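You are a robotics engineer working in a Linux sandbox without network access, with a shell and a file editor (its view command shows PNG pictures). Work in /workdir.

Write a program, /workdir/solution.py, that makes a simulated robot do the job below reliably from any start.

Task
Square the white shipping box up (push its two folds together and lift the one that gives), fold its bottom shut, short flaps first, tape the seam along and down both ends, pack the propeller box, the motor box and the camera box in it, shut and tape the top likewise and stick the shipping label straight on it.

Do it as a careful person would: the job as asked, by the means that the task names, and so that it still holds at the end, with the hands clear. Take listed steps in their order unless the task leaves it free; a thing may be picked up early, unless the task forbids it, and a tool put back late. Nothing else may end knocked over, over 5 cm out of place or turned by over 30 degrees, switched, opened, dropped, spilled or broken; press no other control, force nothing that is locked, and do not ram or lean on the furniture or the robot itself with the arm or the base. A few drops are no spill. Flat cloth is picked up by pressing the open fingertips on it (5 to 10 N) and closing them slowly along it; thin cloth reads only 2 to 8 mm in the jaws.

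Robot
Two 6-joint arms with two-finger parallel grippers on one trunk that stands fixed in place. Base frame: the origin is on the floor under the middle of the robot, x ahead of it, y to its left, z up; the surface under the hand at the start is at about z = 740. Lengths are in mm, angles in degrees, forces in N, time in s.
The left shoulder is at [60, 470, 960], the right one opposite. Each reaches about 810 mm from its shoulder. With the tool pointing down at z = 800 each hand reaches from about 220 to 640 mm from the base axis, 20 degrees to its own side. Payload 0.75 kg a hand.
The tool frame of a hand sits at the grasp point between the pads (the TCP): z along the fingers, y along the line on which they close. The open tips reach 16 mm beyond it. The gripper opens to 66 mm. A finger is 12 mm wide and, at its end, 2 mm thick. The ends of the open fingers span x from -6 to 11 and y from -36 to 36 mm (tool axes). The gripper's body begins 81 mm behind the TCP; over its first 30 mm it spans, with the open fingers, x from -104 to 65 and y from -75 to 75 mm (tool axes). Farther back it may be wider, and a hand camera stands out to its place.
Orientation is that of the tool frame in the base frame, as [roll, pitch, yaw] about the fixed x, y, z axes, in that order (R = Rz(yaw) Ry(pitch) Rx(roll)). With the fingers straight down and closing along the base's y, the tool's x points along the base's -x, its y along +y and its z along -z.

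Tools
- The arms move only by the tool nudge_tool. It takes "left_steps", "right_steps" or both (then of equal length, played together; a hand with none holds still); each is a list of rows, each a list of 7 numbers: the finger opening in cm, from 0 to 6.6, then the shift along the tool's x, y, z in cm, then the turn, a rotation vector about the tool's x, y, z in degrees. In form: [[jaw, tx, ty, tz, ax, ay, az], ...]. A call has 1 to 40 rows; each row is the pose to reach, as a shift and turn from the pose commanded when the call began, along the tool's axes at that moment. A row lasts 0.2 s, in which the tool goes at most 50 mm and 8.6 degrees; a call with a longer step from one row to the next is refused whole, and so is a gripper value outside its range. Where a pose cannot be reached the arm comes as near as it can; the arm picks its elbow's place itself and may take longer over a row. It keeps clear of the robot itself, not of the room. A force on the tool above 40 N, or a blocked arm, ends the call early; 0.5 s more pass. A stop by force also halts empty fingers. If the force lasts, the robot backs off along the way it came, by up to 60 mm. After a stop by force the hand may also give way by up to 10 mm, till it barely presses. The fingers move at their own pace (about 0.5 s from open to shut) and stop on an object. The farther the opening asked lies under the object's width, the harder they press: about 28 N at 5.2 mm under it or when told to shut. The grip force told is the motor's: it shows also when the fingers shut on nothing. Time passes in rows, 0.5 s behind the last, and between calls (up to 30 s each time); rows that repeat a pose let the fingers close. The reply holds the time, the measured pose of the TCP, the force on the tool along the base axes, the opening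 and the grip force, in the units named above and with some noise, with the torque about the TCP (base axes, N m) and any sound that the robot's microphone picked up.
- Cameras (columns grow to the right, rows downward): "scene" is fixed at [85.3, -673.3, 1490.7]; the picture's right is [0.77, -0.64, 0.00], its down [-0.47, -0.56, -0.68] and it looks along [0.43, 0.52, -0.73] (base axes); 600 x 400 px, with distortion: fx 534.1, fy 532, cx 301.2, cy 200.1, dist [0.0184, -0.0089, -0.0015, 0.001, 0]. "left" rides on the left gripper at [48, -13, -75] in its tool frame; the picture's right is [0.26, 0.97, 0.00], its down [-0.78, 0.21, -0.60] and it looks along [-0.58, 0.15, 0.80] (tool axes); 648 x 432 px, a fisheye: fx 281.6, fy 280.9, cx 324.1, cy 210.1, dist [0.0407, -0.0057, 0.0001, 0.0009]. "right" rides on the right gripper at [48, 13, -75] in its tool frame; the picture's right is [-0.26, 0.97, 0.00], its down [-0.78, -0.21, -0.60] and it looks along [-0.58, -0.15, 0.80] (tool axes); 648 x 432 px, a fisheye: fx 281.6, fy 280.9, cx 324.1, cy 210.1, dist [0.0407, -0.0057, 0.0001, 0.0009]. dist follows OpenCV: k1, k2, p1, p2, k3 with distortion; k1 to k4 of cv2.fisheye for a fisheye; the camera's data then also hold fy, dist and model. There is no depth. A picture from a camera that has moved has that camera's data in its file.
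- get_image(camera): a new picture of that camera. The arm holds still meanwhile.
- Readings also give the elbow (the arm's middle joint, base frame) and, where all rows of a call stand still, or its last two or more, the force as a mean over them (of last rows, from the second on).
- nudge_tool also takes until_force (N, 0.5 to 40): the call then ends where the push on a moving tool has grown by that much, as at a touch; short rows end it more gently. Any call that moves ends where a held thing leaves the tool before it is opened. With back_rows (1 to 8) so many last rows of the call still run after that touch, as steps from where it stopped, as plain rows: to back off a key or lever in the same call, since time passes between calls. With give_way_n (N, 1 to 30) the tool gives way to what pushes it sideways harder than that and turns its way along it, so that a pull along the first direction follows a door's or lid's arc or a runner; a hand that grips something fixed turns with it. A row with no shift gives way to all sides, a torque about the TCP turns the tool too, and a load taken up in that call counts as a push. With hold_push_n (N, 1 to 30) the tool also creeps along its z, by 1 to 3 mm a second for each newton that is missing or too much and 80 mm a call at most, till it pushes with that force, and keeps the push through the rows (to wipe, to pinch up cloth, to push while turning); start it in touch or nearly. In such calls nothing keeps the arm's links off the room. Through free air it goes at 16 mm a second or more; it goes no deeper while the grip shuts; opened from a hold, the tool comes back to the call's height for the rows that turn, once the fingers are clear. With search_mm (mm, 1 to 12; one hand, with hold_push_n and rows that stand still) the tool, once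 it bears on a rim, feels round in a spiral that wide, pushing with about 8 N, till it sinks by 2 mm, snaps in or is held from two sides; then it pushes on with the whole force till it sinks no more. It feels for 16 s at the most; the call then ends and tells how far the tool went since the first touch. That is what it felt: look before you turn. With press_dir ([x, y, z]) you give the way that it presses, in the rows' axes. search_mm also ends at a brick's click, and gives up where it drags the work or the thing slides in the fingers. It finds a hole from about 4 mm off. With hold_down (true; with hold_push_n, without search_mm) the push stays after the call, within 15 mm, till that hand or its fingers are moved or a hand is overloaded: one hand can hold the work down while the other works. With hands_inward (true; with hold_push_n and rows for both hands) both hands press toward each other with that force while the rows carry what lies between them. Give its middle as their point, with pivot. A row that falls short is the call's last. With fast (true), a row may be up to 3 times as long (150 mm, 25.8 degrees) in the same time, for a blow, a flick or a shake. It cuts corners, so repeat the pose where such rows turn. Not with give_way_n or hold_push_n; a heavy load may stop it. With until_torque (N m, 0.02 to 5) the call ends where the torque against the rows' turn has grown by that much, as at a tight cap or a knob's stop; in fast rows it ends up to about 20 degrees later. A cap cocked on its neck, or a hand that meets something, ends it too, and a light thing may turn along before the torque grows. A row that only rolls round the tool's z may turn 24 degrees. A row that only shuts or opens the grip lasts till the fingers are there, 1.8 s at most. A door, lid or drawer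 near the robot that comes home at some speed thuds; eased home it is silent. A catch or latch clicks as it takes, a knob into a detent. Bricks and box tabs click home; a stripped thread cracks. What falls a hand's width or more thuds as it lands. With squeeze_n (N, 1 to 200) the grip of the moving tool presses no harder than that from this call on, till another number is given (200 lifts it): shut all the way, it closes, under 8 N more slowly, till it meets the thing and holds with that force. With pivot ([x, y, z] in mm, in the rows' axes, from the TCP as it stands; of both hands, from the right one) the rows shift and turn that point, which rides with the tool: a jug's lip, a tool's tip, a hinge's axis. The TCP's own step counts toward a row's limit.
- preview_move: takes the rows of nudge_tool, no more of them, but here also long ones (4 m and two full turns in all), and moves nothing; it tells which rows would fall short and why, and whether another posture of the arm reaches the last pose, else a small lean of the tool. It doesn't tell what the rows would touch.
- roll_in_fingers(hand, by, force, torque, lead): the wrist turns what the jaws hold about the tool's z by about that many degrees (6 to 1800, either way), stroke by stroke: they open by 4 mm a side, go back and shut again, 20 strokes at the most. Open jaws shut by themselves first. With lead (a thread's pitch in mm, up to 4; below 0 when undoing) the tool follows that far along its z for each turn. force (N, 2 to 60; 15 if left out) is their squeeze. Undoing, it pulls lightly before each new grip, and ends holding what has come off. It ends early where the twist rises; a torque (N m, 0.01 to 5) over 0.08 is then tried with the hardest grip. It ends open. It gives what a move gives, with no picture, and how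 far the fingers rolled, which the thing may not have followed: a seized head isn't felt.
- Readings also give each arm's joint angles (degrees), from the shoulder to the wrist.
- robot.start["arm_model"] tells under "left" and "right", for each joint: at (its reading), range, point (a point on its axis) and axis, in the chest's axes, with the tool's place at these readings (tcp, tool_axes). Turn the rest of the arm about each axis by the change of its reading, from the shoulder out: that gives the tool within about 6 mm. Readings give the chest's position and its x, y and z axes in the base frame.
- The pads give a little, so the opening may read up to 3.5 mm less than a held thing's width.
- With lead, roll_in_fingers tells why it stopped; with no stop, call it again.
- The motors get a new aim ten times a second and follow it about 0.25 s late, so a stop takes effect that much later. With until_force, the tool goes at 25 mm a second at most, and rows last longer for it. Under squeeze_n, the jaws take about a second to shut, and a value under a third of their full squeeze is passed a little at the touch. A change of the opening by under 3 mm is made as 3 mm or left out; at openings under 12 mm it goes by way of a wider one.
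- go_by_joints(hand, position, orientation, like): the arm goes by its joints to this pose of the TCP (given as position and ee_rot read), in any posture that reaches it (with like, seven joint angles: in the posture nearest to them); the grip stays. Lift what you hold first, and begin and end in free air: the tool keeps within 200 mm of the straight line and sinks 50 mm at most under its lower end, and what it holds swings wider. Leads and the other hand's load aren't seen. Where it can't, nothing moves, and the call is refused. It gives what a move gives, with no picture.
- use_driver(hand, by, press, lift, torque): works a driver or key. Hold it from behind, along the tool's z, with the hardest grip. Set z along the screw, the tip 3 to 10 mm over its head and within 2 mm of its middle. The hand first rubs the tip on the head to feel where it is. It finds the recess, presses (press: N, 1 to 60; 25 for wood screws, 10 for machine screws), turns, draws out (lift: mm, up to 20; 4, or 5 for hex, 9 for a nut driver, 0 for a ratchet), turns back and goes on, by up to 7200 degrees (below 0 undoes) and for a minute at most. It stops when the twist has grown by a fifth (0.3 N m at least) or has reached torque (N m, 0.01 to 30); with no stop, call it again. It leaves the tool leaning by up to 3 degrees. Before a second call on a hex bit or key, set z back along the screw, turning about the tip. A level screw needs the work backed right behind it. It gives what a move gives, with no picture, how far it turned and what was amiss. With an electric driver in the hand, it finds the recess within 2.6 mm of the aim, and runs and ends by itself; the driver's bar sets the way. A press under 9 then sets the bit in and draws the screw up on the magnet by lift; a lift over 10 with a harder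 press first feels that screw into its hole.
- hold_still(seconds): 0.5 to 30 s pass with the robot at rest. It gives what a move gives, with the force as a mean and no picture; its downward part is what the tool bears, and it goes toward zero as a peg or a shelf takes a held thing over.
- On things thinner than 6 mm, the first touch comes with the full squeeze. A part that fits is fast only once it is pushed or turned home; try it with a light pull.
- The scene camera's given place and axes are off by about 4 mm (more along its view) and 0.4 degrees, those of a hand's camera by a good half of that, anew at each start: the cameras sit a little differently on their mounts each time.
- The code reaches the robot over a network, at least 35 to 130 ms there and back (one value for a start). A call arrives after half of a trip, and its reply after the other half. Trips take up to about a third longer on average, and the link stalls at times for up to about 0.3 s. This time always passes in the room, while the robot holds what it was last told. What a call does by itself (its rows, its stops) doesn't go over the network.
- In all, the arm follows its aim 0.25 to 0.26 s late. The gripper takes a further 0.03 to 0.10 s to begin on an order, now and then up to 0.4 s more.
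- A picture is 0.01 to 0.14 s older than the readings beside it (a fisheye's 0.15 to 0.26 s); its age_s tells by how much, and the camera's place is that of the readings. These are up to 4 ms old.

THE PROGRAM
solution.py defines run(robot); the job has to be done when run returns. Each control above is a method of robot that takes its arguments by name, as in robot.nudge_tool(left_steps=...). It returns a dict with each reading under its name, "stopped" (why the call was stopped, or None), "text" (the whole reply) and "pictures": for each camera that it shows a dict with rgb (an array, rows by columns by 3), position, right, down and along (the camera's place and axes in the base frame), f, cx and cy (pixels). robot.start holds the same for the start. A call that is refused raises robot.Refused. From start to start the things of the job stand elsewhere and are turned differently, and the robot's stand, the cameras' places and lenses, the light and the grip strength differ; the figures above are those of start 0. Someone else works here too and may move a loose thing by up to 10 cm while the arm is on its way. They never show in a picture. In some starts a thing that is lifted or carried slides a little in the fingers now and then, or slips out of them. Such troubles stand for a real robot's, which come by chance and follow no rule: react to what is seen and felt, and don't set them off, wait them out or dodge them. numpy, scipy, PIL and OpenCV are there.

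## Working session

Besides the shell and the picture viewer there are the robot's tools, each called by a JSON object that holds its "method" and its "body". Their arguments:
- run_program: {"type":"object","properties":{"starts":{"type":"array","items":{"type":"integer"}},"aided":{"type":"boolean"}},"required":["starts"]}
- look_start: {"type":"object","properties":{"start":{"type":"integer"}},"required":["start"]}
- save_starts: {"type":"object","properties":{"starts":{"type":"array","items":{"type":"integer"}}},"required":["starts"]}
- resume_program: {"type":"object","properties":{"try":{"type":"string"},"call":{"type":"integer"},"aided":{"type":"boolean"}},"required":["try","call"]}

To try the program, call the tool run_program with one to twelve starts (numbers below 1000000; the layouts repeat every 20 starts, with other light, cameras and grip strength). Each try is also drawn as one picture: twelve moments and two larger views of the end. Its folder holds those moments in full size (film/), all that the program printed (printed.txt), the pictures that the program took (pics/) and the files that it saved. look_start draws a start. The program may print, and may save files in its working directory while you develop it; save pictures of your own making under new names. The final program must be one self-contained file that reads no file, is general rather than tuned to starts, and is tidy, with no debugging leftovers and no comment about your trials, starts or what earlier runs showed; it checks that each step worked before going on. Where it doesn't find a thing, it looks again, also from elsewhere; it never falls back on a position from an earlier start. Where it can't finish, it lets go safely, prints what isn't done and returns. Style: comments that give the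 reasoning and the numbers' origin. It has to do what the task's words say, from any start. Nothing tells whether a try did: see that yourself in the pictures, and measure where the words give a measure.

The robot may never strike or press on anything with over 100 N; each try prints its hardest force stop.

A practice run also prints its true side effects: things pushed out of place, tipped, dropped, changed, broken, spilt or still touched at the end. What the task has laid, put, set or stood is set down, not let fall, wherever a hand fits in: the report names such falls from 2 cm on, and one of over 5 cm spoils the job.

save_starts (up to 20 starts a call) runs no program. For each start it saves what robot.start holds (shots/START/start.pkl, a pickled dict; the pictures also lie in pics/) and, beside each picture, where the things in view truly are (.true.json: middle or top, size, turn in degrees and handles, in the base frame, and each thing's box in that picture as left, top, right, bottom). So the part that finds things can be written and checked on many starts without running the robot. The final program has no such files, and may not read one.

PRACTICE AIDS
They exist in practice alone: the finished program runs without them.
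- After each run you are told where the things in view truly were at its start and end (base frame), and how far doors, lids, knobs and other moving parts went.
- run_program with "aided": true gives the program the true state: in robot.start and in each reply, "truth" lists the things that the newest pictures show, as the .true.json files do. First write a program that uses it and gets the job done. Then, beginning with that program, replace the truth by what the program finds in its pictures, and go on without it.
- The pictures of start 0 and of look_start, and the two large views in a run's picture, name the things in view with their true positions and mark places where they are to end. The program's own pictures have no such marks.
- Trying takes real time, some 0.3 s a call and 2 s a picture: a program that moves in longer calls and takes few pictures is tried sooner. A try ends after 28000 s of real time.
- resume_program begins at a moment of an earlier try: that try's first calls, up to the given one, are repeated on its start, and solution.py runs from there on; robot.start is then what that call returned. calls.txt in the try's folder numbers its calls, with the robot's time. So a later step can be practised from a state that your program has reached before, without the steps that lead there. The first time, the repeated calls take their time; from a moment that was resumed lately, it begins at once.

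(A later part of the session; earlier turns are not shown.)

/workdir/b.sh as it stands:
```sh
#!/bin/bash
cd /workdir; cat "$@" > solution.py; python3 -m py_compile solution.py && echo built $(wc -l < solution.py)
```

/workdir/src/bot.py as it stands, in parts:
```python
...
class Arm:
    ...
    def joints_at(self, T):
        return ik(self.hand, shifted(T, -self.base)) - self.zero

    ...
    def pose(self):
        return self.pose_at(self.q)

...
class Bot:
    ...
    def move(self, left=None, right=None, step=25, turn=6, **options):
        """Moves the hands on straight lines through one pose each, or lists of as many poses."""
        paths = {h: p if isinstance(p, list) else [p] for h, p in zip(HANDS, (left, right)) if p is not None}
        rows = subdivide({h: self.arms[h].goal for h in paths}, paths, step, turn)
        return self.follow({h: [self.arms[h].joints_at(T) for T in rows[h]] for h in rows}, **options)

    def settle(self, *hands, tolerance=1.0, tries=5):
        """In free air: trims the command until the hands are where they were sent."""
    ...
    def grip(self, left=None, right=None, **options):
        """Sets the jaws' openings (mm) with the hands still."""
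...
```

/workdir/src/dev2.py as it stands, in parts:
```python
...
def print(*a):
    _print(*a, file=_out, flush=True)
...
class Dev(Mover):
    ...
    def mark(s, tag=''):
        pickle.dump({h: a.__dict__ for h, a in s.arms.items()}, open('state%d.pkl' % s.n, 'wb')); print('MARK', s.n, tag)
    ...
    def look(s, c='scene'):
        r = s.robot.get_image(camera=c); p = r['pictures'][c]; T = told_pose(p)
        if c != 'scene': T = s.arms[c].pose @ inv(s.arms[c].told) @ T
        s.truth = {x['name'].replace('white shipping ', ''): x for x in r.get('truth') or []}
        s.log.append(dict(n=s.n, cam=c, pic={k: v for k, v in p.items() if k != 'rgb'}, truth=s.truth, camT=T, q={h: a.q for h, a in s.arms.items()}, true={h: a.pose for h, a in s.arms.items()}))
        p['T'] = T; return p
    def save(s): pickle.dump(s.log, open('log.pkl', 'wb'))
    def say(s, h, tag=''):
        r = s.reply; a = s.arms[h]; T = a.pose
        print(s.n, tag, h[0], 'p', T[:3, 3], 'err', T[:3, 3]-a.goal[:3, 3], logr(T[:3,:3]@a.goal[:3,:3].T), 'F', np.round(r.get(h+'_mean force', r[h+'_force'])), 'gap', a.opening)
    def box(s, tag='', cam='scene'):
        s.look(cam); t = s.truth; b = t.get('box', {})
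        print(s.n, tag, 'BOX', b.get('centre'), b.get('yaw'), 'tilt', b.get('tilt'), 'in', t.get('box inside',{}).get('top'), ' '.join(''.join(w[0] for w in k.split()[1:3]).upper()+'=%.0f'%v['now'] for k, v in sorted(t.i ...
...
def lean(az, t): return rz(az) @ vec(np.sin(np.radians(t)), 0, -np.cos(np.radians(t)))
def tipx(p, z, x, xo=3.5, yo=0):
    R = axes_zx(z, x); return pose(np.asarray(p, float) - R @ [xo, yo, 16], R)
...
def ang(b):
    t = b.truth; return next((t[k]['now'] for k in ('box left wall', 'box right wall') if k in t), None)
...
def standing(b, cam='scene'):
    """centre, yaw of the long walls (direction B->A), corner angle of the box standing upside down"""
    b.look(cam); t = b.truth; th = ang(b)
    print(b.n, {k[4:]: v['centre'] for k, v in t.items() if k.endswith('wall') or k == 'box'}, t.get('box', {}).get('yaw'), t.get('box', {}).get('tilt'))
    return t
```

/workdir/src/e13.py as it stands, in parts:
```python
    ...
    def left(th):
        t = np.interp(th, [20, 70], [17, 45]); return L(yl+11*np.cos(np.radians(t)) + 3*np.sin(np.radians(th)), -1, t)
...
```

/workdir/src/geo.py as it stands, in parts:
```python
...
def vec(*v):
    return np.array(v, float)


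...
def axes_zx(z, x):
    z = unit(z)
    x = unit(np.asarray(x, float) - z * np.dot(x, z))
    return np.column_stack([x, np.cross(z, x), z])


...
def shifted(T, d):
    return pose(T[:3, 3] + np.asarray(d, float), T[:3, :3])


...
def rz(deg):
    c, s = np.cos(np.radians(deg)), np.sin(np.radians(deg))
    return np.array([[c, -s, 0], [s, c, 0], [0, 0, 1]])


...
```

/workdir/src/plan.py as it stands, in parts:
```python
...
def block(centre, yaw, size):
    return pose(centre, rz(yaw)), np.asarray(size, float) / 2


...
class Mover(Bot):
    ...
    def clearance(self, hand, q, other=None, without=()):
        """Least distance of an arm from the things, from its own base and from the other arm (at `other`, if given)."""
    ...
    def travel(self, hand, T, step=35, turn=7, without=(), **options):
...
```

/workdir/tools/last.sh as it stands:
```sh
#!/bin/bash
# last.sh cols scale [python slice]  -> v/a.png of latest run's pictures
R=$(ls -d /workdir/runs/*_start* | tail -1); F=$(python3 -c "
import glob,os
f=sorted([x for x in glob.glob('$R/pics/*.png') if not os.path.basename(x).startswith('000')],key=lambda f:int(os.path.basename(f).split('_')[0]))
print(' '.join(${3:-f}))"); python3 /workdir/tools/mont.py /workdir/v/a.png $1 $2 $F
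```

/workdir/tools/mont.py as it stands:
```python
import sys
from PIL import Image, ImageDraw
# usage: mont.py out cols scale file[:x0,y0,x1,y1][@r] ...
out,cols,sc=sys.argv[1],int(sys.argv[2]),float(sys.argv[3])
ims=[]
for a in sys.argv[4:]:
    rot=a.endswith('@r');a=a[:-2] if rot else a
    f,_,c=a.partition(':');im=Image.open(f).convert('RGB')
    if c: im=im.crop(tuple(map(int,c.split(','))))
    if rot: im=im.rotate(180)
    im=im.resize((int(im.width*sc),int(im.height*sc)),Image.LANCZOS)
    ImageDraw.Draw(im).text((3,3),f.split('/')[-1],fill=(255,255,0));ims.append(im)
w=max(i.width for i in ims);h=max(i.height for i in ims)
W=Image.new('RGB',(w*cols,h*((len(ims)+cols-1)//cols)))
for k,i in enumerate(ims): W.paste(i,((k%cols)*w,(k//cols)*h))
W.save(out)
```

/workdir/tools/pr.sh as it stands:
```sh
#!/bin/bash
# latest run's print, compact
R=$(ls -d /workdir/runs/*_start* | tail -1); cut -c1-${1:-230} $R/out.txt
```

View /workdir/v/a.png

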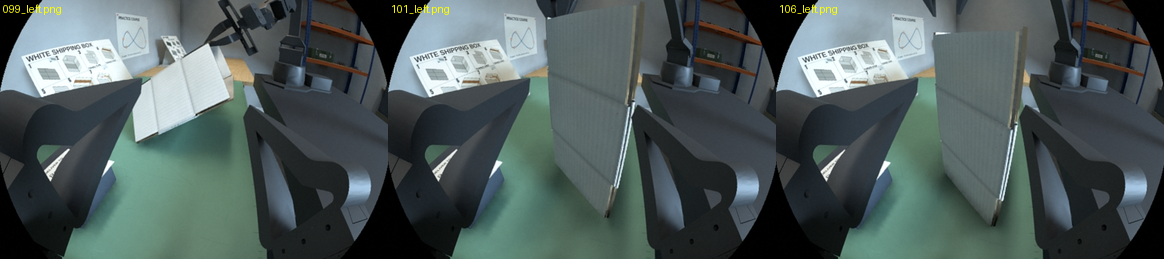

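```bash
cd /workdir
cat >> src/dev2.py <<'E'
def state(b, cam='scene'):
    """box frame (origin on the table; y along the long walls toward the left wall) and corner angle, from the truth"""
    b.look(cam); t = b.truth; th = ang(b); W = {k[4:] or 'front wall': np.array(v['centre'], float) for k, v in t.items() if k.endswith('wall') or k == 'box'}
    return W, th
E
cat > src/e16.py <<'E'
def run(robot):
    b = Dev(robot, state=('028_start10', 83))
    F = pose([341.5, -86, 0], rz(-1)); th = 47
    b.things['box'] = [block([341, -86, 865], 0, [120, 330, 252])]
    def P(side, th, z=962):
        d = rz(th) @ -Y; n = side * rz(90) @ d
        return F @ pose(side*110*Y + 1.75*n + z*Z, axes_zx(-Z, -d))
    b.left.jaw = b.right.jaw = 50
    b.travel('right', P(-1, th, 1030)); b.travel('left', P(1, th, 1030))
    def sweep(a, c, z=974):
        T = np.linspace(a, c, int(abs(c-a)/5)+2)[1:]; b.move(left=[P(1, t, z) for t in T], right=[P(-1, t, z) for t in T])
        print('clear', round(min(b.clearance('left', b.left.joints_at(P(1, t, z)), b.right.joints_at(P(-1, t, z)), ['box']) for t in T)))
    for top in (120, 130):
        b.move(left=P(1, th), right=P(-1, th), step=12); b.grip(0, 0); b.move(left=P(1, th, 974), right=P(-1, th, 974), step=6); b.say('left'); b.say('right')
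        sweep(th, top); b.box('top'); b.say('left'); b.say('right'); sweep(top, 90); b.box('90'); b.move(left=P(1, 90), right=P(-1, 90), step=4); b.grip(50, 50); b.box('free')
        b.robot.hold_still(seconds=20); b.box('later'); th = ang(b) if ang(b) > 60 else 90; b.mark()
    standing(b); b.save()
E
./b.sh src/geo.py src/bot.py src/plan.py src/dev2.py src/e16.py; V=1 python3 tools/dry.py runs/028_start10
```

```text
built 552
88  l [-59.  39.  48.   5.  95. -12.]
88  r [45.  7. 97.  1. 74. 87.]
clear 44
90  l [-59.  39.  49.   5.  94. -85.]
90  r [44.  7. 97.  1. 74. 14.]
clear 51
MARK 97 
100  l [-59.  39.  48.   5.  94. -55.]
100  r [45.  7. 97.  1. 74. 44.]
clear 42
102  l [-59.  39.  49.   5.  94. -95.]
102  r [44.  8. 97.  1. 75.  4.]
clear 47
MARK 109 
110 {'': [286.0, -34.0, 866.0], 'back wall': [397.0, -138.0, 866.0], 'left wall': [345.0, 25.0, 866.0], 'right wall': [338.0, -197.0, 866.0]} -91.0 90

left [ -61.   10.   30. -125.   86.  -95.] [-32.  43. 136.   9. 109.   3.]
right [ 44.   5.  43.   1.  72. -36.] [ 49.  34.  99.   1. 102.  87.]
```

{"method": "resume_program", "body": {"try": "028_start10", "call": 83, "aided": true}}

```text
start 10: the program ran to its end; ended at 323 s after 27 calls; force stops 0; side effects: none; picture: runs/029_start10/film.png
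truly, at the start (base frame, mm): white shipping box middle [383.0, -180.0, 742.0], turned -90.0 degrees; propeller box middle [393.0, 55.0, 755.0], turned -88.0 degrees; white shipping box inside top [338.0, -180.0, 818.0], turned -90.0 degrees; motor box middle [300.0, 5.0, 760.0], turned -86.0 degrees; camera box middle [284.0, 125.0, 757.0], turned -41.0 degrees; shipping label middle [515.0, 85.0, 815.0], turned -90.0 degrees; white shipping box back wall middle [383.0, -330.0, 751.0], turned to 178.0 degrees (shut 90.0, open 0.0); white shipping box back bottom flap middle [294.0, -330.0, 751.0], turned to 0.0 degrees (shut 90.0, open 0.0); white shipping box back top flap middle [472.0, -330.0, 751.0], turned to 0.0 degrees (shut 90.0, open 0.0); white shipping box left wall middle [383.0, -145.0, 748.0], turned to 2.0 degrees (shut 90.0, open 0.0); white shipping box front bottom flap middle [294.0, -180.0, 742.0], turned to 0.0 degrees (shut 90.0, open 0.0); white shipping box front top flap middle [472.0, -180.0, 742.0], turned to 0.0 degrees (shut 90.0, open 0.0); white shipping box left bottom flap middle [298.0, -145.0, 748.0], turned to 0.0 degrees (shut 90.0, open 0.0); white shipping box left top flap middle [468.0, -145.0, 748.0], turned to 0.0 degrees (shut 90.0, open 0.0); blue tape gun middle [419.0, -566.0, 769.0], turned 10.0 degrees; label feeder middle [541.0, 85.0, 777.0], turned -90.0 degrees
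truly, at the end (base frame, mm): white shipping box middle [271.0, -84.0, 866.0], turned -84.0 degrees; propeller box middle [400.0, 288.0, 755.0], turned -90.0 degrees; white shipping box inside top [347.0, -75.0, 911.0], turned -84.0 degrees; motor box middle [270.0, 201.0, 760.0], turned -90.0 degrees; camera box middle [270.0, 289.0, 757.0], turned 0.0 degrees; shipping label middle [515.0, 85.0, 815.0], turned -90.0 degrees; white shipping box left bottom flap middle [336.0, 24.0, 951.0], turned to -0.7 degrees (shut 90.0, open 0.0); white shipping box right bottom flap middle [360.0, -199.0, 951.0], turned to -0.2 degrees (shut 90.0, open 0.0); white shipping box right wall middle [360.0, -199.0, 866.0], turned to 80.0 degrees (shut 90.0, open 0.0); white shipping box left wall middle [336.0, 23.0, 866.0], turned to 80.0 degrees (shut 90.0, open 0.0); white shipping box front bottom flap middle [271.0, -84.0, 955.0], turned to 0.1 degrees (shut 90.0, open 0.0); white shipping box back bottom flap middle [424.0, -92.0, 955.0], turned to 0.4 degrees (shut 90.0, open 0.0); white shipping box back wall middle [424.0, -92.0, 866.0], turned to 100.0 degrees (shut 90.0, open 0.0); white shipping box right top flap middle [360.0, -199.0, 782.0], turned to -0.0 degrees (shut 90.0, open 0.0); white shipping box left top flap middle [336.0, 23.0, 782.0], turned to 0.0 degrees (shut 90.0, open 0.0); white shipping box front top flap middle [272.0, -84.0, 778.0], turned to 1.3 degrees (shut 90.0, open 0.0)
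truly, parts that move: white shipping box back wall turns from 90 (shut) to 0 (open) degrees: 178 at the start, 58.5 to 178 on the way, 100 at the end; white shipping box back bottom flap turns from 90 (shut) to 0 (open) degrees: 0 at the start, -1.1 to 0.4 on the way, 0.4 at the end; white shipping box back top flap turns from 90 (shut) to 0 (open) degrees: 0 at the start, 0 to 0.3 on the way, 0.3 at the end; white shipping box left wall turns from 90 (shut) to 0 (open) degrees: 2 at the start, 2 to 121.5 on the way, 80 at the end; white shipping box front bottom flap turns from 90 (shut) to 0 (open) degrees: 0 at the start, 0 to 0.1 on the way, 0.1 at the end; white shipping box front top flap turns from 90 (shut) to 0 (open) degrees: 0 at the start, 0 to 1.5 on the way, 1.3 at the end; white shipping box left bottom flap turns from 90 (shut) to 0 (open) degrees: 0 at the start, -2.1 to 2.7 on the way, -0.7 at the end; white shipping box left top flap turns from 90 (shut) to 0 (open) degrees: 0 at the start, 0 to 0 on the way, 0 at the end
```

```bash
cd /workdir; tools/pr.sh 200; tools/last.sh 3 0.7 "[f[i] for i in (-5,-4,-2)]"
```

```text
88  l p [344.   25.  974.7] err [-0.7 -0.2  0.7] [-0.4  0.  -0.2] F [-11.  16.  -5.] gap 2.2
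88  r p [ 337.8 -197.3  972.9] err [-0.6 -0.1 -1.1] [0.  0.1 0.1] F [-2.  0. -7.] gap 2.5
clear 44
90 top BOX [272.0, -122.0, 878.0] -90.0 tilt 90 in [349.0, -122.0, 923.0] BB=0 BW=62 FB=0 FT=1 LB=-0 LT=0 LW=118 RB=0 RT=-0 RW=118
90  l p [339.8  23.9 974.7] err [-2.8 -1.6  0.7] [-0.1 -0.2 -1.1] F [ 4. -8. -1.] gap 2.5
90  r p [ 341.6 -198.8  973.6] err [ 1.1 -1.3 -0.4] [-0.2 -0.1 -0.4] F [-8. -8. -5.] gap 2.5
clear 51
92 90 BOX [265.0, -83.0, 878.0] -91.0 tilt 90 in [342.0, -85.0, 922.0] BB=0 BW=90 FB=0 FT=1 LB=-0 LT=0 LW=90 RB=0 RT=-0 RW=90
95 free BOX [270.0, -73.0, 866.0] -85.0 tilt 90 in [347.0, -67.0, 911.0] BB=0 BW=105 FB=0 FT=1 LB=-0 LT=0 LW=75 RB=0 RT=-0 RW=75
97 later BOX [270.0, -73.0, 866.0] -85.0 tilt 90 in [347.0, -67.0, 911.0] BB=0 BT=0 BW=105 FB=0 LB=-0 LT=0 LW=75 RB=0 RT=-0 RW=75
MARK 97 
100  l p [343.7  24.5 975.9] err [-0.2 -1.2  1.9] [-0.4 -0.2  0. ] F [-10.  14.  -6.] gap 2.5
100  r p [ 337.2 -193.6  973.3] err [-1.9  4.1 -0.7] [0.4 0.3 0.4] F [-1.  4. -6.] gap 2.5
clear 42
102 top BOX [287.0, -131.0, 877.0] -85.0 tilt 89 in [363.0, -123.0, 923.0] BB=0 BW=58 FB=0 FT=2 LB=3 LT=0 LW=122 RB=1 RT=-0 RW=122
102  l p [342.5  28.6 973.5] err [ 0.1  3.2 -0.5] [ 0.7  0.1 -0.9] F [-2.  7. -6.] gap 2.5
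102  r p [ 345.9 -204.1  973.3] err [ 5.3 -6.8 -0.7] [-1.  -0.5 -0.5] F [-2. -8. -1.] gap 2.5
clear 47
104 90 BOX [269.0, -84.0, 878.0] -85.0 tilt 90 in [345.0, -78.0, 923.0] BB=0 BW=96 FB=0 FT=2 LB=0 LT=0 LW=84 RB=-0 RT=-0 RW=84
107 free BOX [271.0, -84.0, 866.0] -84.0 tilt 90 in [347.0, -75.0, 911.0] BB=0 BW=100 FB=0 FT=1 LB=-1 LT=0 LW=80 RB=-0 RT=-0 RW=80
109 later BOX [271.0, -84.0, 866.0] -84.0 tilt 90 in [347.0, -75.0, 911.0] BB=0 BW=100 FB=0 FT=1 LB=-1 LT=0 LW=80 RB=-0 RT=-0 RW=80
MARK 109 
110 {'': [271.0, -84.0, 866.0], 'right wall': [360.0, -199.0, 866.0], 'left wall': [336.0, 23.0, 866.0], 'back wall': [424.0, -92.0, 866.0]} -84.0 90
```

View /workdir/v/a.png

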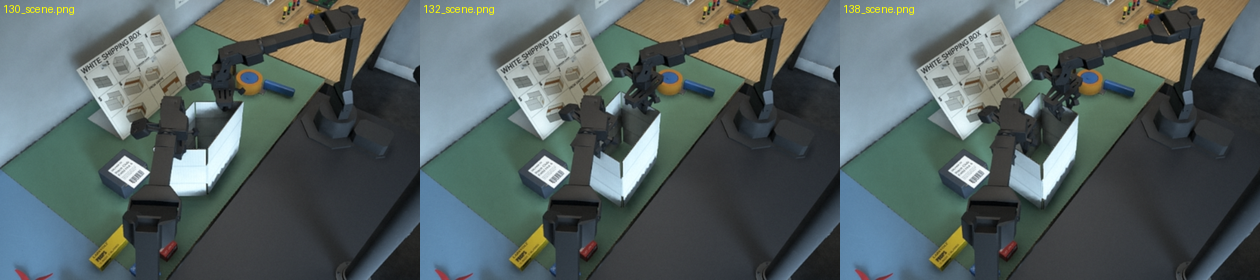

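```bash
cd /workdir
cat >> src/dev2.py <<'E'
def frame(b, cam='scene'):
    W, th = state(b, cam); t = b.truth
    if 'box' in t: R = rz(t['box']['yaw']+90); c = W['front wall'] + R @ (75*rz(th) @ -Y + 1.75*X)
    else: R = rz(np.degrees(np.arctan2(*(W['left wall']-W['right wall'])[[1, 0]]))-90); c = (W['left wall']+W['right wall'])/2
    print(b.n, 'frame', c, round(np.degrees(np.arctan2(R[1,0], R[0,0])), 1), th)
    return pose([c[0], c[1], 0], R), th
E
cat > src/e17.py <<'E'
def run(robot):
    b = Dev(robot, state=('029_start10', 109))
    F, th = frame(b)
    def P(side, th, z=962):
        d = rz(th) @ -Y; n = side * rz(90) @ d
        return F @ pose(side*110*Y + 1.75*n + z*Z, axes_zx(-Z, -d))
    def sweep(a, c, z=974):
        T = np.linspace(a, c, int(abs(c-a)/5)+2)[1:]; b.move(left=[P(1, t, z) for t in T], right=[P(-1, t, z) for t in T])
    b.move(left=P(1, th), right=P(-1, th), step=12); b.grip(0, 0); b.move(left=P(1, th, 974), right=P(-1, th, 974), step=6)
    F = pose([350, -85, 0])
    sweep(th, 135); b.box('top'); sweep(135, 90); b.move(left=P(1, 90), right=P(-1, 90), step=4); b.grip(50, 50); b.box('free')
    b.move(left=P(1, 90, 1030), right=P(-1, 90, 1030)); F, th = frame(b); b.mark('square'); b.grip(0, 0)
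    def S(side, a, r=45, off=5.5):
        a_ = np.radians(a); t = np.interp(a, [0, 90, 140], [32, 15, 12])
        p = vec(0, side*(110 - r*np.sin(a_) + off*np.cos(a_)), 912 + r*np.cos(a_) + off*np.sin(a_))
        return F @ tipx(p, lean(-90*side, t), -X)
    b.move(left=[shifted(S(1, 0), [0, 10, 50]), shifted(S(1, 0), [0, 10, 0])], right=[shifted(S(-1, 0), [0, -10, 50]), shifted(S(-1, 0), [0, -10, 0])])
    a0 = 0
    for top in (90, 125, 140):
        A = np.arange(a0, top+1, 5); b.move(left=[S(1, a) for a in A], right=[S(-1, a) for a in A]); b.box(top)
        print('clear', b.clearance('left', b.left.q, None, ['box']))
        a0 = top-60; A = np.arange(top, a0-1, -10); b.move(left=[S(1, a) for a in A], right=[S(-1, a) for a in A]); b.box('rest')
    b.move(left=shifted(b.left.goal, [0, 20, 90]), right=shifted(b.right.goal, [0, -20, 90])); F, th = frame(b); b.mark('short'); b.save()
E
./b.sh src/geo.py src/bot.py src/plan.py src/dev2.py src/e17.py; V=1 python3 tools/dry.py runs/029_start10
```

```text
built 564
110 frame [347.6 -89.  866. ] 6.0 80.0
121 frame [347.6 -89.  866. ] 6.0 80.0
MARK 121 square
clear 16.168306927153736
clear 17.676245827012096
clear 27.83155004344583
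137 frame [347.6 -89.  866. ] 6.0 80.0
MARK 137 short

left [ -60.   14.   28.  -18.   49. -100.] [-52.  44.  92.   5. 110. -42.]
right [24. -2. 87.  1. 54. -3.] [ 44.  15. 112.  36.  85.  48.]
```

{"method": "resume_program", "body": {"try": "029_start10", "call": 109, "aided": true}}

```text
start 10: the program ran to its end; ended at 365 s after 28 calls; force stops 0; side effects: none; picture: runs/030_start10/film.png
truly, at the start (base frame, mm): white shipping box middle [383.0, -180.0, 742.0], turned -90.0 degrees; propeller box middle [393.0, 55.0, 755.0], turned -88.0 degrees; white shipping box inside top [338.0, -180.0, 818.0], turned -90.0 degrees; motor box middle [300.0, 5.0, 760.0], turned -86.0 degrees; camera box middle [284.0, 125.0, 757.0], turned -41.0 degrees; shipping label middle [515.0, 85.0, 815.0], turned -90.0 degrees; white shipping box back wall middle [383.0, -330.0, 751.0], turned to 178.0 degrees (shut 90.0, open 0.0); white shipping box back bottom flap middle [294.0, -330.0, 751.0], turned to 0.0 degrees (shut 90.0, open 0.0); white shipping box back top flap middle [472.0, -330.0, 751.0], turned to 0.0 degrees (shut 90.0, open 0.0); white shipping box left wall middle [383.0, -145.0, 748.0], turned to 2.0 degrees (shut 90.0, open 0.0); white shipping box front bottom flap middle [294.0, -180.0, 742.0], turned to 0.0 degrees (shut 90.0, open 0.0); white shipping box front top flap middle [472.0, -180.0, 742.0], turned to 0.0 degrees (shut 90.0, open 0.0); white shipping box left bottom flap middle [298.0, -145.0, 748.0], turned to 0.0 degrees (shut 90.0, open 0.0); white shipping box left top flap middle [468.0, -145.0, 748.0], turned to 0.0 degrees (shut 90.0, open 0.0); blue tape gun middle [419.0, -566.0, 769.0], turned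 10.0 degrees; label feeder middle [541.0, 85.0, 777.0], turned -90.0 degrees
truly, at the end (base frame, mm): white shipping box middle [276.0, -84.0, 866.0], turned -90.0 degrees; propeller box middle [400.0, 288.0, 755.0], turned -90.0 degrees; white shipping box inside top [353.0, -84.0, 911.0], turned -90.0 degrees; motor box middle [270.0, 201.0, 760.0], turned -90.0 degrees; camera box middle [270.0, 289.0, 757.0], turned 0.0 degrees; shipping label middle [515.0, 85.0, 815.0], turned -90.0 degrees; white shipping box right bottom flap middle [355.0, -163.0, 927.0], turned to 69.6 degrees (shut 90.0, open 0.0); white shipping box left bottom flap middle [351.0, -10.0, 928.0], turned to 66.5 degrees (shut 90.0, open 0.0); white shipping box back bottom flap middle [430.0, -90.0, 955.0], turned to 0.0 degrees (shut 90.0, open 0.0); white shipping box front bottom flap middle [276.0, -84.0, 955.0], turned to 0.1 degrees (shut 90.0, open 0.0); white shipping box right wall middle [354.0, -199.0, 866.0], turned to 87.4 degrees (shut 90.0, open 0.0); white shipping box left wall middle [353.0, 25.0, 866.0], turned to 87.4 degrees (shut 90.0, open 0.0); white shipping box back wall middle [430.0, -90.0, 866.0], turned to 92.6 degrees (shut 90.0, open 0.0); white shipping box right top flap middle [354.0, -199.0, 782.0], turned to -0.0 degrees (shut 90.0, open 0.0); white shipping box left top flap middle [353.0, 25.0, 782.0], turned to 0.0 degrees (shut 90.0, open 0.0); white shipping box back top flap middle [430.0, -90.0, 778.0], turned to -0.0 degrees (shut 90.0, open 0.0)
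truly, parts that move: white shipping box back wall turns from 90 (shut) to 0 (open) degrees: 178 at the start, 48.1 to 178 on the way, 92.6 at the end; white shipping box back bottom flap turns from 90 (shut) to 0 (open) degrees: 0 at the start, 0 to 0.4 on the way, 0 at the end; white shipping box back top flap turns from 90 (shut) to 0 (open) degrees: 0 at the start, 0 to 1.3 on the way, -0 at the end; white shipping box left wall turns from 90 (shut) to 0 (open) degrees: 2 at the start, 2 to 131.9 on the way, 87.4 at the end; white shipping box front bottom flap turns from 90 (shut) to 0 (open) degrees: 0 at the start, 0 to 0.1 on the way, 0.1 at the end; white shipping box front top flap turns from 90 (shut) to 0 (open) degrees: 0 at the start, 0 to 1.5 on the way, 1.3 at the end; white shipping box left bottom flap turns from 90 (shut) to 0 (open) degrees: 0 at the start, -2.1 to 125.2 on the way, 66.5 at the end; white shipping box left top flap turns from 90 (shut) to 0 (open) degrees: 0 at the start, 0 to 0 on the way, 0 at the end
```

```bash
cd /workdir; tools/pr.sh 200; tools/last.sh 3 0.7 "[f[i] for i in (-7,-3,-1)]"
```

```text
110 frame [347.6 -89.  866. ] 6.0 80.0
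115 top BOX [294.0, -138.0, 878.0] -88.0 tilt 90 in [370.0, -136.0, 923.0] BB=0 BW=48 FB=0 FT=1 LB=0 LT=0 LW=132 RB=0 RT=-0 RW=132
119 free BOX [274.0, -86.0, 866.0] -89.0 tilt 90 in [351.0, -84.0, 911.0] BB=0 BT=0 BW=92 FB=0 LB=-0 LT=0 LW=88 RB=-0 RT=-0 RW=88
121 frame [350.7 -87.5 866. ] 1.0 87.8
MARK 121 square
125 90 BOX [277.0, -85.0, 866.0] -89.0 tilt 90 in [354.0, -85.0, 911.0] BB=0 BT=1 BW=92 FB=0 LB=80 LT=0 LW=88 RB=83 RT=-0 RW=88
clear 22.482192678180226
127 rest BOX [276.0, -85.0, 866.0] -89.0 tilt 90 in [352.0, -84.0, 911.0] BB=0 BT=1 BW=92 FB=0 LB=40 LT=0 LW=88 RB=42 RT=-0 RW=88
129 125 BOX [278.0, -84.0, 866.0] -90.0 tilt 90 in [354.0, -84.0, 911.0] BB=0 BT=1 BW=93 FB=0 LB=111 LT=0 LW=87 RB=116 RT=-0 RW=87
clear 17.2490316405609
131 rest BOX [276.0, -84.0, 866.0] -90.0 tilt 90 in [353.0, -84.0, 911.0] BB=0 BT=0 BW=93 FB=0 LB=62 LT=0 LW=87 RB=63 RT=-0 RW=87
133 140 BOX [277.0, -84.0, 866.0] -90.0 tilt 90 in [354.0, -83.0, 911.0] BB=0 BT=0 BW=93 FB=0 LB=125 LT=0 LW=87 RB=131 RT=-0 RW=87
clear 24.0149689930723
135 rest BOX [276.0, -84.0, 866.0] -90.0 tilt 90 in [353.0, -84.0, 911.0] BB=0 BT=-0 BW=93 FB=0 LB=75 LT=0 LW=87 RB=77 RT=-0 RW=87
137 frame [352.7 -87.4 866. ] 0.0 87.4
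MARK 137 short
```

View /workdir/v/a.png

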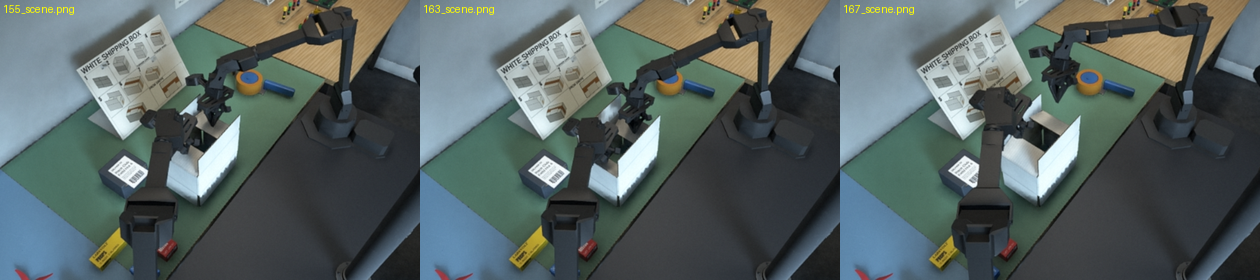

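```bash
cd /workdir
cat > src/e18.py <<'E'
def run(robot):
    b = Dev(robot, state=('030_start10', 137))
    F, th = frame(b); F = F @ pose([0, 1, 0]); b.things['box'] = [block([353, -87, 865], 0, [160, 230, 252])]
    def S(side, a, r=50, y=25, out=0):   # side +1: left hand on the front flap
        a_ = np.radians(a); off = np.interp(a, [0, 60, 90], [18, 9, 5]) + out
        p = vec(-side*(75 - r*np.sin(a_) + off*np.cos(a_)), y + side*5, 916.5 + r*np.cos(a_) + off*np.sin(a_))
        return F @ tipx(p, lean(-90*side, 42), -side*Y)
    b.travel('right', S(-1, 0, 60, out=18)); b.travel('left', S(1, 0, 60, out=18)); b.move(left=S(1, 0, out=6), right=S(-1, 0, out=6))
    a0 = 0
    for top in (20, 45, 70, 90):
        A = np.arange(a0, top+1, 5); b.move(left=[S(1, a) for a in A], right=[S(-1, a) for a in A]); b.box(top); a0 = top
        print('clear', b.clearance('left', b.left.q, None, ['box']))
    b.say('left'); b.say('right'); b.mark('shut'); b.look('left'); b.look('right'); b.save()
E
./b.sh src/geo.py src/bot.py src/plan.py src/dev2.py src/e18.py; V=1 python3 tools/dry.py runs/030_start10
```

```text
built 554
138 frame [352.7 -87.4 866. ] 0.0 87.4
clear 82.95866323825538
clear 46.67009448237255
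clear 25.60857999881965
clear 20.919475648808955
149  l [ -56.   28.   85.  -34.   39. -117.]
149  r [ 39.  17. 103.  51.  42.  95.]
MARK 149 shut

left [ -66.   15.   53.  -34.   37. -134.] [-56.  31.  92.  -6.  81. -60.]
right [33.  5. 78. 16. 42. 38.] [ 39.  26. 103.  51.  72. 104.]
```

{"method": "resume_program", "body": {"try": "030_start10", "call": 137, "aided": true}}

```text
start 10: the program ran to its end; ended at 384 s after 18 calls; force stops 2, the hardest at 40 N; side effects: parcel back bottom is still touched; parcel front bottom is still touched; picture: runs/031_start10/film.png
truly, at the start (base frame, mm): white shipping box middle [383.0, -180.0, 742.0], turned -90.0 degrees; propeller box middle [393.0, 55.0, 755.0], turned -88.0 degrees; white shipping box inside top [338.0, -180.0, 818.0], turned -90.0 degrees; motor box middle [300.0, 5.0, 760.0], turned -86.0 degrees; camera box middle [284.0, 125.0, 757.0], turned -41.0 degrees; shipping label middle [515.0, 85.0, 815.0], turned -90.0 degrees; white shipping box back wall middle [383.0, -330.0, 751.0], turned to 178.0 degrees (shut 90.0, open 0.0); white shipping box back bottom flap middle [294.0, -330.0, 751.0], turned to 0.0 degrees (shut 90.0, open 0.0); white shipping box back top flap middle [472.0, -330.0, 751.0], turned to 0.0 degrees (shut 90.0, open 0.0); white shipping box left wall middle [383.0, -145.0, 748.0], turned to 2.0 degrees (shut 90.0, open 0.0); white shipping box front bottom flap middle [294.0, -180.0, 742.0], turned to 0.0 degrees (shut 90.0, open 0.0); white shipping box front top flap middle [472.0, -180.0, 742.0], turned to 0.0 degrees (shut 90.0, open 0.0); white shipping box left bottom flap middle [298.0, -145.0, 748.0], turned to 0.0 degrees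 (shut 90.0, open 0.0); white shipping box left top flap middle [468.0, -145.0, 748.0], turned to 0.0 degrees (shut 90.0, open 0.0); blue tape gun middle [419.0, -566.0, 769.0], turned 10.0 degrees; label feeder middle [541.0, 85.0, 777.0], turned -90.0 degrees
truly, at the end (base frame, mm): white shipping box middle [278.0, -79.0, 866.0], turned -111.0 degrees; propeller box middle [400.0, 288.0, 755.0], turned -90.0 degrees; white shipping box inside top [350.0, -106.0, 911.0], turned -111.0 degrees; motor box middle [270.0, 201.0, 760.0], turned -90.0 degrees; camera box middle [270.0, 289.0, 757.0], turned 0.0 degrees; shipping label middle [515.0, 85.0, 815.0], turned -90.0 degrees; white shipping box front bottom flap middle [282.0, -81.0, 955.0], turned to 6.0 degrees (shut 90.0, open 0.0); white shipping box back bottom flap middle [418.0, -132.0, 955.0], turned to 5.8 degrees (shut 90.0, open 0.0); white shipping box left bottom flap middle [377.0, -34.0, 928.0], turned to 66.4 degrees (shut 90.0, open 0.0); white shipping box back wall middle [422.0, -133.0, 866.0], turned to 89.9 degrees (shut 90.0, open 0.0); white shipping box right bottom flap middle [323.0, -177.0, 927.0], turned to 69.6 degrees (shut 90.0, open 0.0); white shipping box left wall middle [390.0, -2.0, 866.0], turned to 90.1 degrees (shut 90.0, open 0.0); white shipping box right wall middle [310.0, -211.0, 866.0], turned to 90.1 degrees (shut 90.0, open 0.0); white shipping box front top flap middle [277.0, -79.0, 778.0], turned to -1.4 degrees (shut 90.0, open 0.0); white shipping box back top flap middle [421.0, -133.0, 778.0], turned to 1.1 degrees (shut 90.0, open 0.0); white shipping box left top flap middle [390.0, -2.0, 782.0], turned to 0.0 degrees (shut 90.0, open 0.0)
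truly, parts that move: white shipping box back wall turns from 90 (shut) to 0 (open) degrees: 178 at the start, 48.1 to 178 on the way, 89.9 at the end; white shipping box back bottom flap turns from 90 (shut) to 0 (open) degrees: 0 at the start, 0 to 6.8 on the way, 5.8 at the end; white shipping box back top flap turns from 90 (shut) to 0 (open) degrees: 0 at the start, -0.1 to 1.4 on the way, 1.1 at the end; white shipping box left wall turns from 90 (shut) to 0 (open) degrees: 2 at the start, 2 to 131.9 on the way, 90.1 at the end; white shipping box front bottom flap turns from 90 (shut) to 0 (open) degrees: 0 at the start, 0 to 7.5 on the way, 6 at the end; white shipping box front top flap turns from 90 (shut) to 0 (open) degrees: 0 at the start, -1.8 to 1.4 on the way, -1.4 at the end; white shipping box left bottom flap turns from 90 (shut) to 0 (open) degrees: 0 at the start, -1.2 to 125.2 on the way, 66.4 at the end; white shipping box left top flap turns from 90 (shut) to 0 (open) degrees: 0 at the start, 0 to 0 on the way, 0 at the end
```

```bash
cd /workdir; tools/pr.sh 200; tools/last.sh 3 0.7 "f[-6:]"
```

```text
138 frame [352.7 -87.4 866. ] 0.0 87.4
143 20 BOX [273.0, -74.0, 866.0] -103.0 tilt 90 in [347.0, -91.0, 911.0] BB=6 BT=0 BW=90 FB=7 FT=1 LB=67 LT=0 LW=90 RB=70 RW=90
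clear 96.65631007523675
145 45 BOX [274.0, -76.0, 866.0] -109.0 tilt 90 in [347.0, -100.0, 911.0] BB=7 BT=-0 BW=90 FB=8 FT=-1 LB=67 LT=0 LW=90 RB=70 RW=90
clear 95.00537757264118
call 146 STOP stopped in row 4 (left hand): the force on the tool passed its limit at 40 N (the readings are from after the  []
149 70 BOX [276.0, -78.0, 866.0] -110.0 tilt 90 in [348.0, -104.0, 911.0] BB=5 BT=0 BW=90 FB=6 FT=-1 LB=66 LT=0 LW=90 RB=70 RW=90
clear 97.64539934188187
call 150 STOP stopped in row 4 (left hand): the force on the tool passed its limit at 40 N (the readings are from after the  []
153 90 BOX [278.0, -79.0, 866.0] -111.0 tilt 90 in [350.0, -106.0, 911.0] BB=6 BT=1 BW=90 FB=6 FT=-1 LB=66 LT=0 LW=90 RB=70 RW=90
clear 98.82469662752047
153  l p [280.4 -54.4 979.4] err [-0.1 -0.1  0.1] [-0.1  0.   0. ] F [ 1. -4.  1.] gap 0.0
153  r p [ 437.6 -111.5  982.9] err [0. 0. 0.] [0. 0. 0.] F [ 2. -0. -0.] gap 0.0
MARK 153 shut
```

View /workdir/v/a.png

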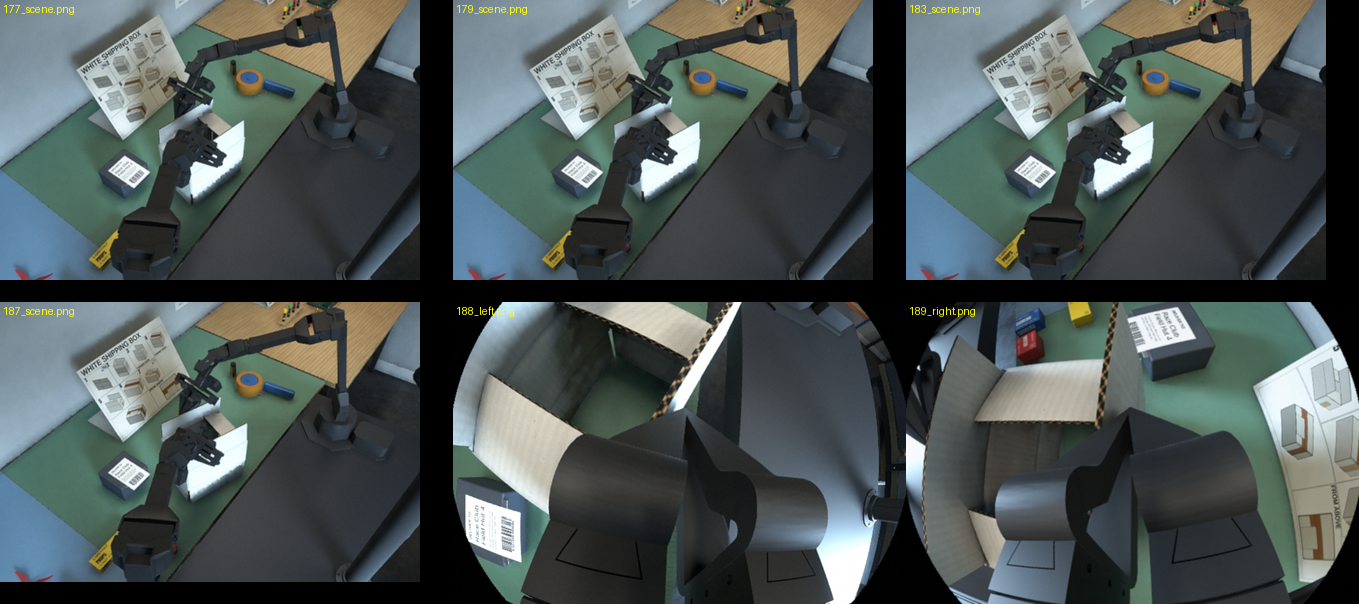

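```bash
cd /workdir
cat > src/e19.py <<'E'
def run(robot):
    b = Dev(robot, state=('030_start10', 137))
    F, th = frame(b); F = F @ pose([0, 1, 0]); b.things['box'] = [block([353, -87, 865], 0, [160, 230, 252])]
    def S(side, a, r=50, y=70, out=0):   # side +1: left hand on the front flap
        a_ = np.radians(a); off = np.interp(a, [0, 60, 90], [18, 9, 4]) + out
        p = vec(-side*(75 - r*np.sin(a_) + off*np.cos(a_)), y, 916.5 + r*np.cos(a_) + off*np.sin(a_))
        return F @ tipx(p, lean(-90*side, 42 if side > 0 else 25), -side*Y)
    H = lambda z: F @ tipx([40, 0, z], -Z, -X)
    b.right.jaw = 66; b.travel('right', H(1010)); b.move(right=H(950)); b.settle('right'); b.move(right=H(915), step=5, keep_trim=True); b.box('915'); b.move(right=H(908), step=5, keep_trim=True); b.box('908'); b.say('right')
    b.travel('left', S(1, 0, 60, out=18)); b.move(left=S(1, 0, out=6))
    a0 = 0
    for top in (20, 50, 90):
        A = np.arange(a0, top+1, 5); b.move(left=[S(1, a) for a in A]); b.box(top); a0 = top
        print('clear', b.clearance('left', b.left.q, None, ['box']))
    b.move(right=H(1010)); b.box('out'); b.right.jaw = 0
    b.travel('right', S(-1, 0, 60, -20, out=18)); b.move(right=S(-1, 0, y=-20, out=6)); a0 = 0
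    for top in (40, 90):
        A = np.arange(a0, top+1, 5); b.move(right=[S(-1, a, y=-20) for a in A]); b.box(top); a0 = top
        print('clear', b.clearance('left', b.left.q, None, ['box']))
    K = lambda z, x=0, t=42: F @ tipx([x, 85, z], lean(-90, t), -Y, -2)
    b.move(left=K(927, -25)); b.left.jaw = 66; b.move(left=[K(927, -12), K(927, 0), K(927, 0)]); b.move(left=[K(920)]*2, push={'left': -4*Z}); b.box('span')
    b.move(right=shifted(b.right.goal, [0, -20, 90])); b.box('held'); b.say('left'); b.mark('shut'); b.look('left'); b.look('right')
    for k in range(4): b.robot.hold_still(seconds=30)
    b.move(left=K(1000)); b.box('rest'); b.save()
E
./b.sh src/geo.py src/bot.py src/plan.py src/dev2.py src/e19.py; V=1 python3 tools/dry.py runs/030_start10
```

```text
built 565
138 frame [352.7 -87.4 866. ] 0.0 87.4
144  r [49. 33. 68.  1. 78. 48.]
clear 49.83661416791688
clear 34.22085865859984
clear 16.745120026197796
clear 83.19996833931847
clear 66.63351206703265
166  l [ -50.   24.   91.  -39.   41. -108.]
MARK 166 shut

left [ -64.    8.   56.  -39.   36. -128.] [-50.  27. 101.  -6.  82. -59.]
right [33.  7. 49.  1. 51. 36.] [ 49.  33.  98.  25.  97. 121.]
```

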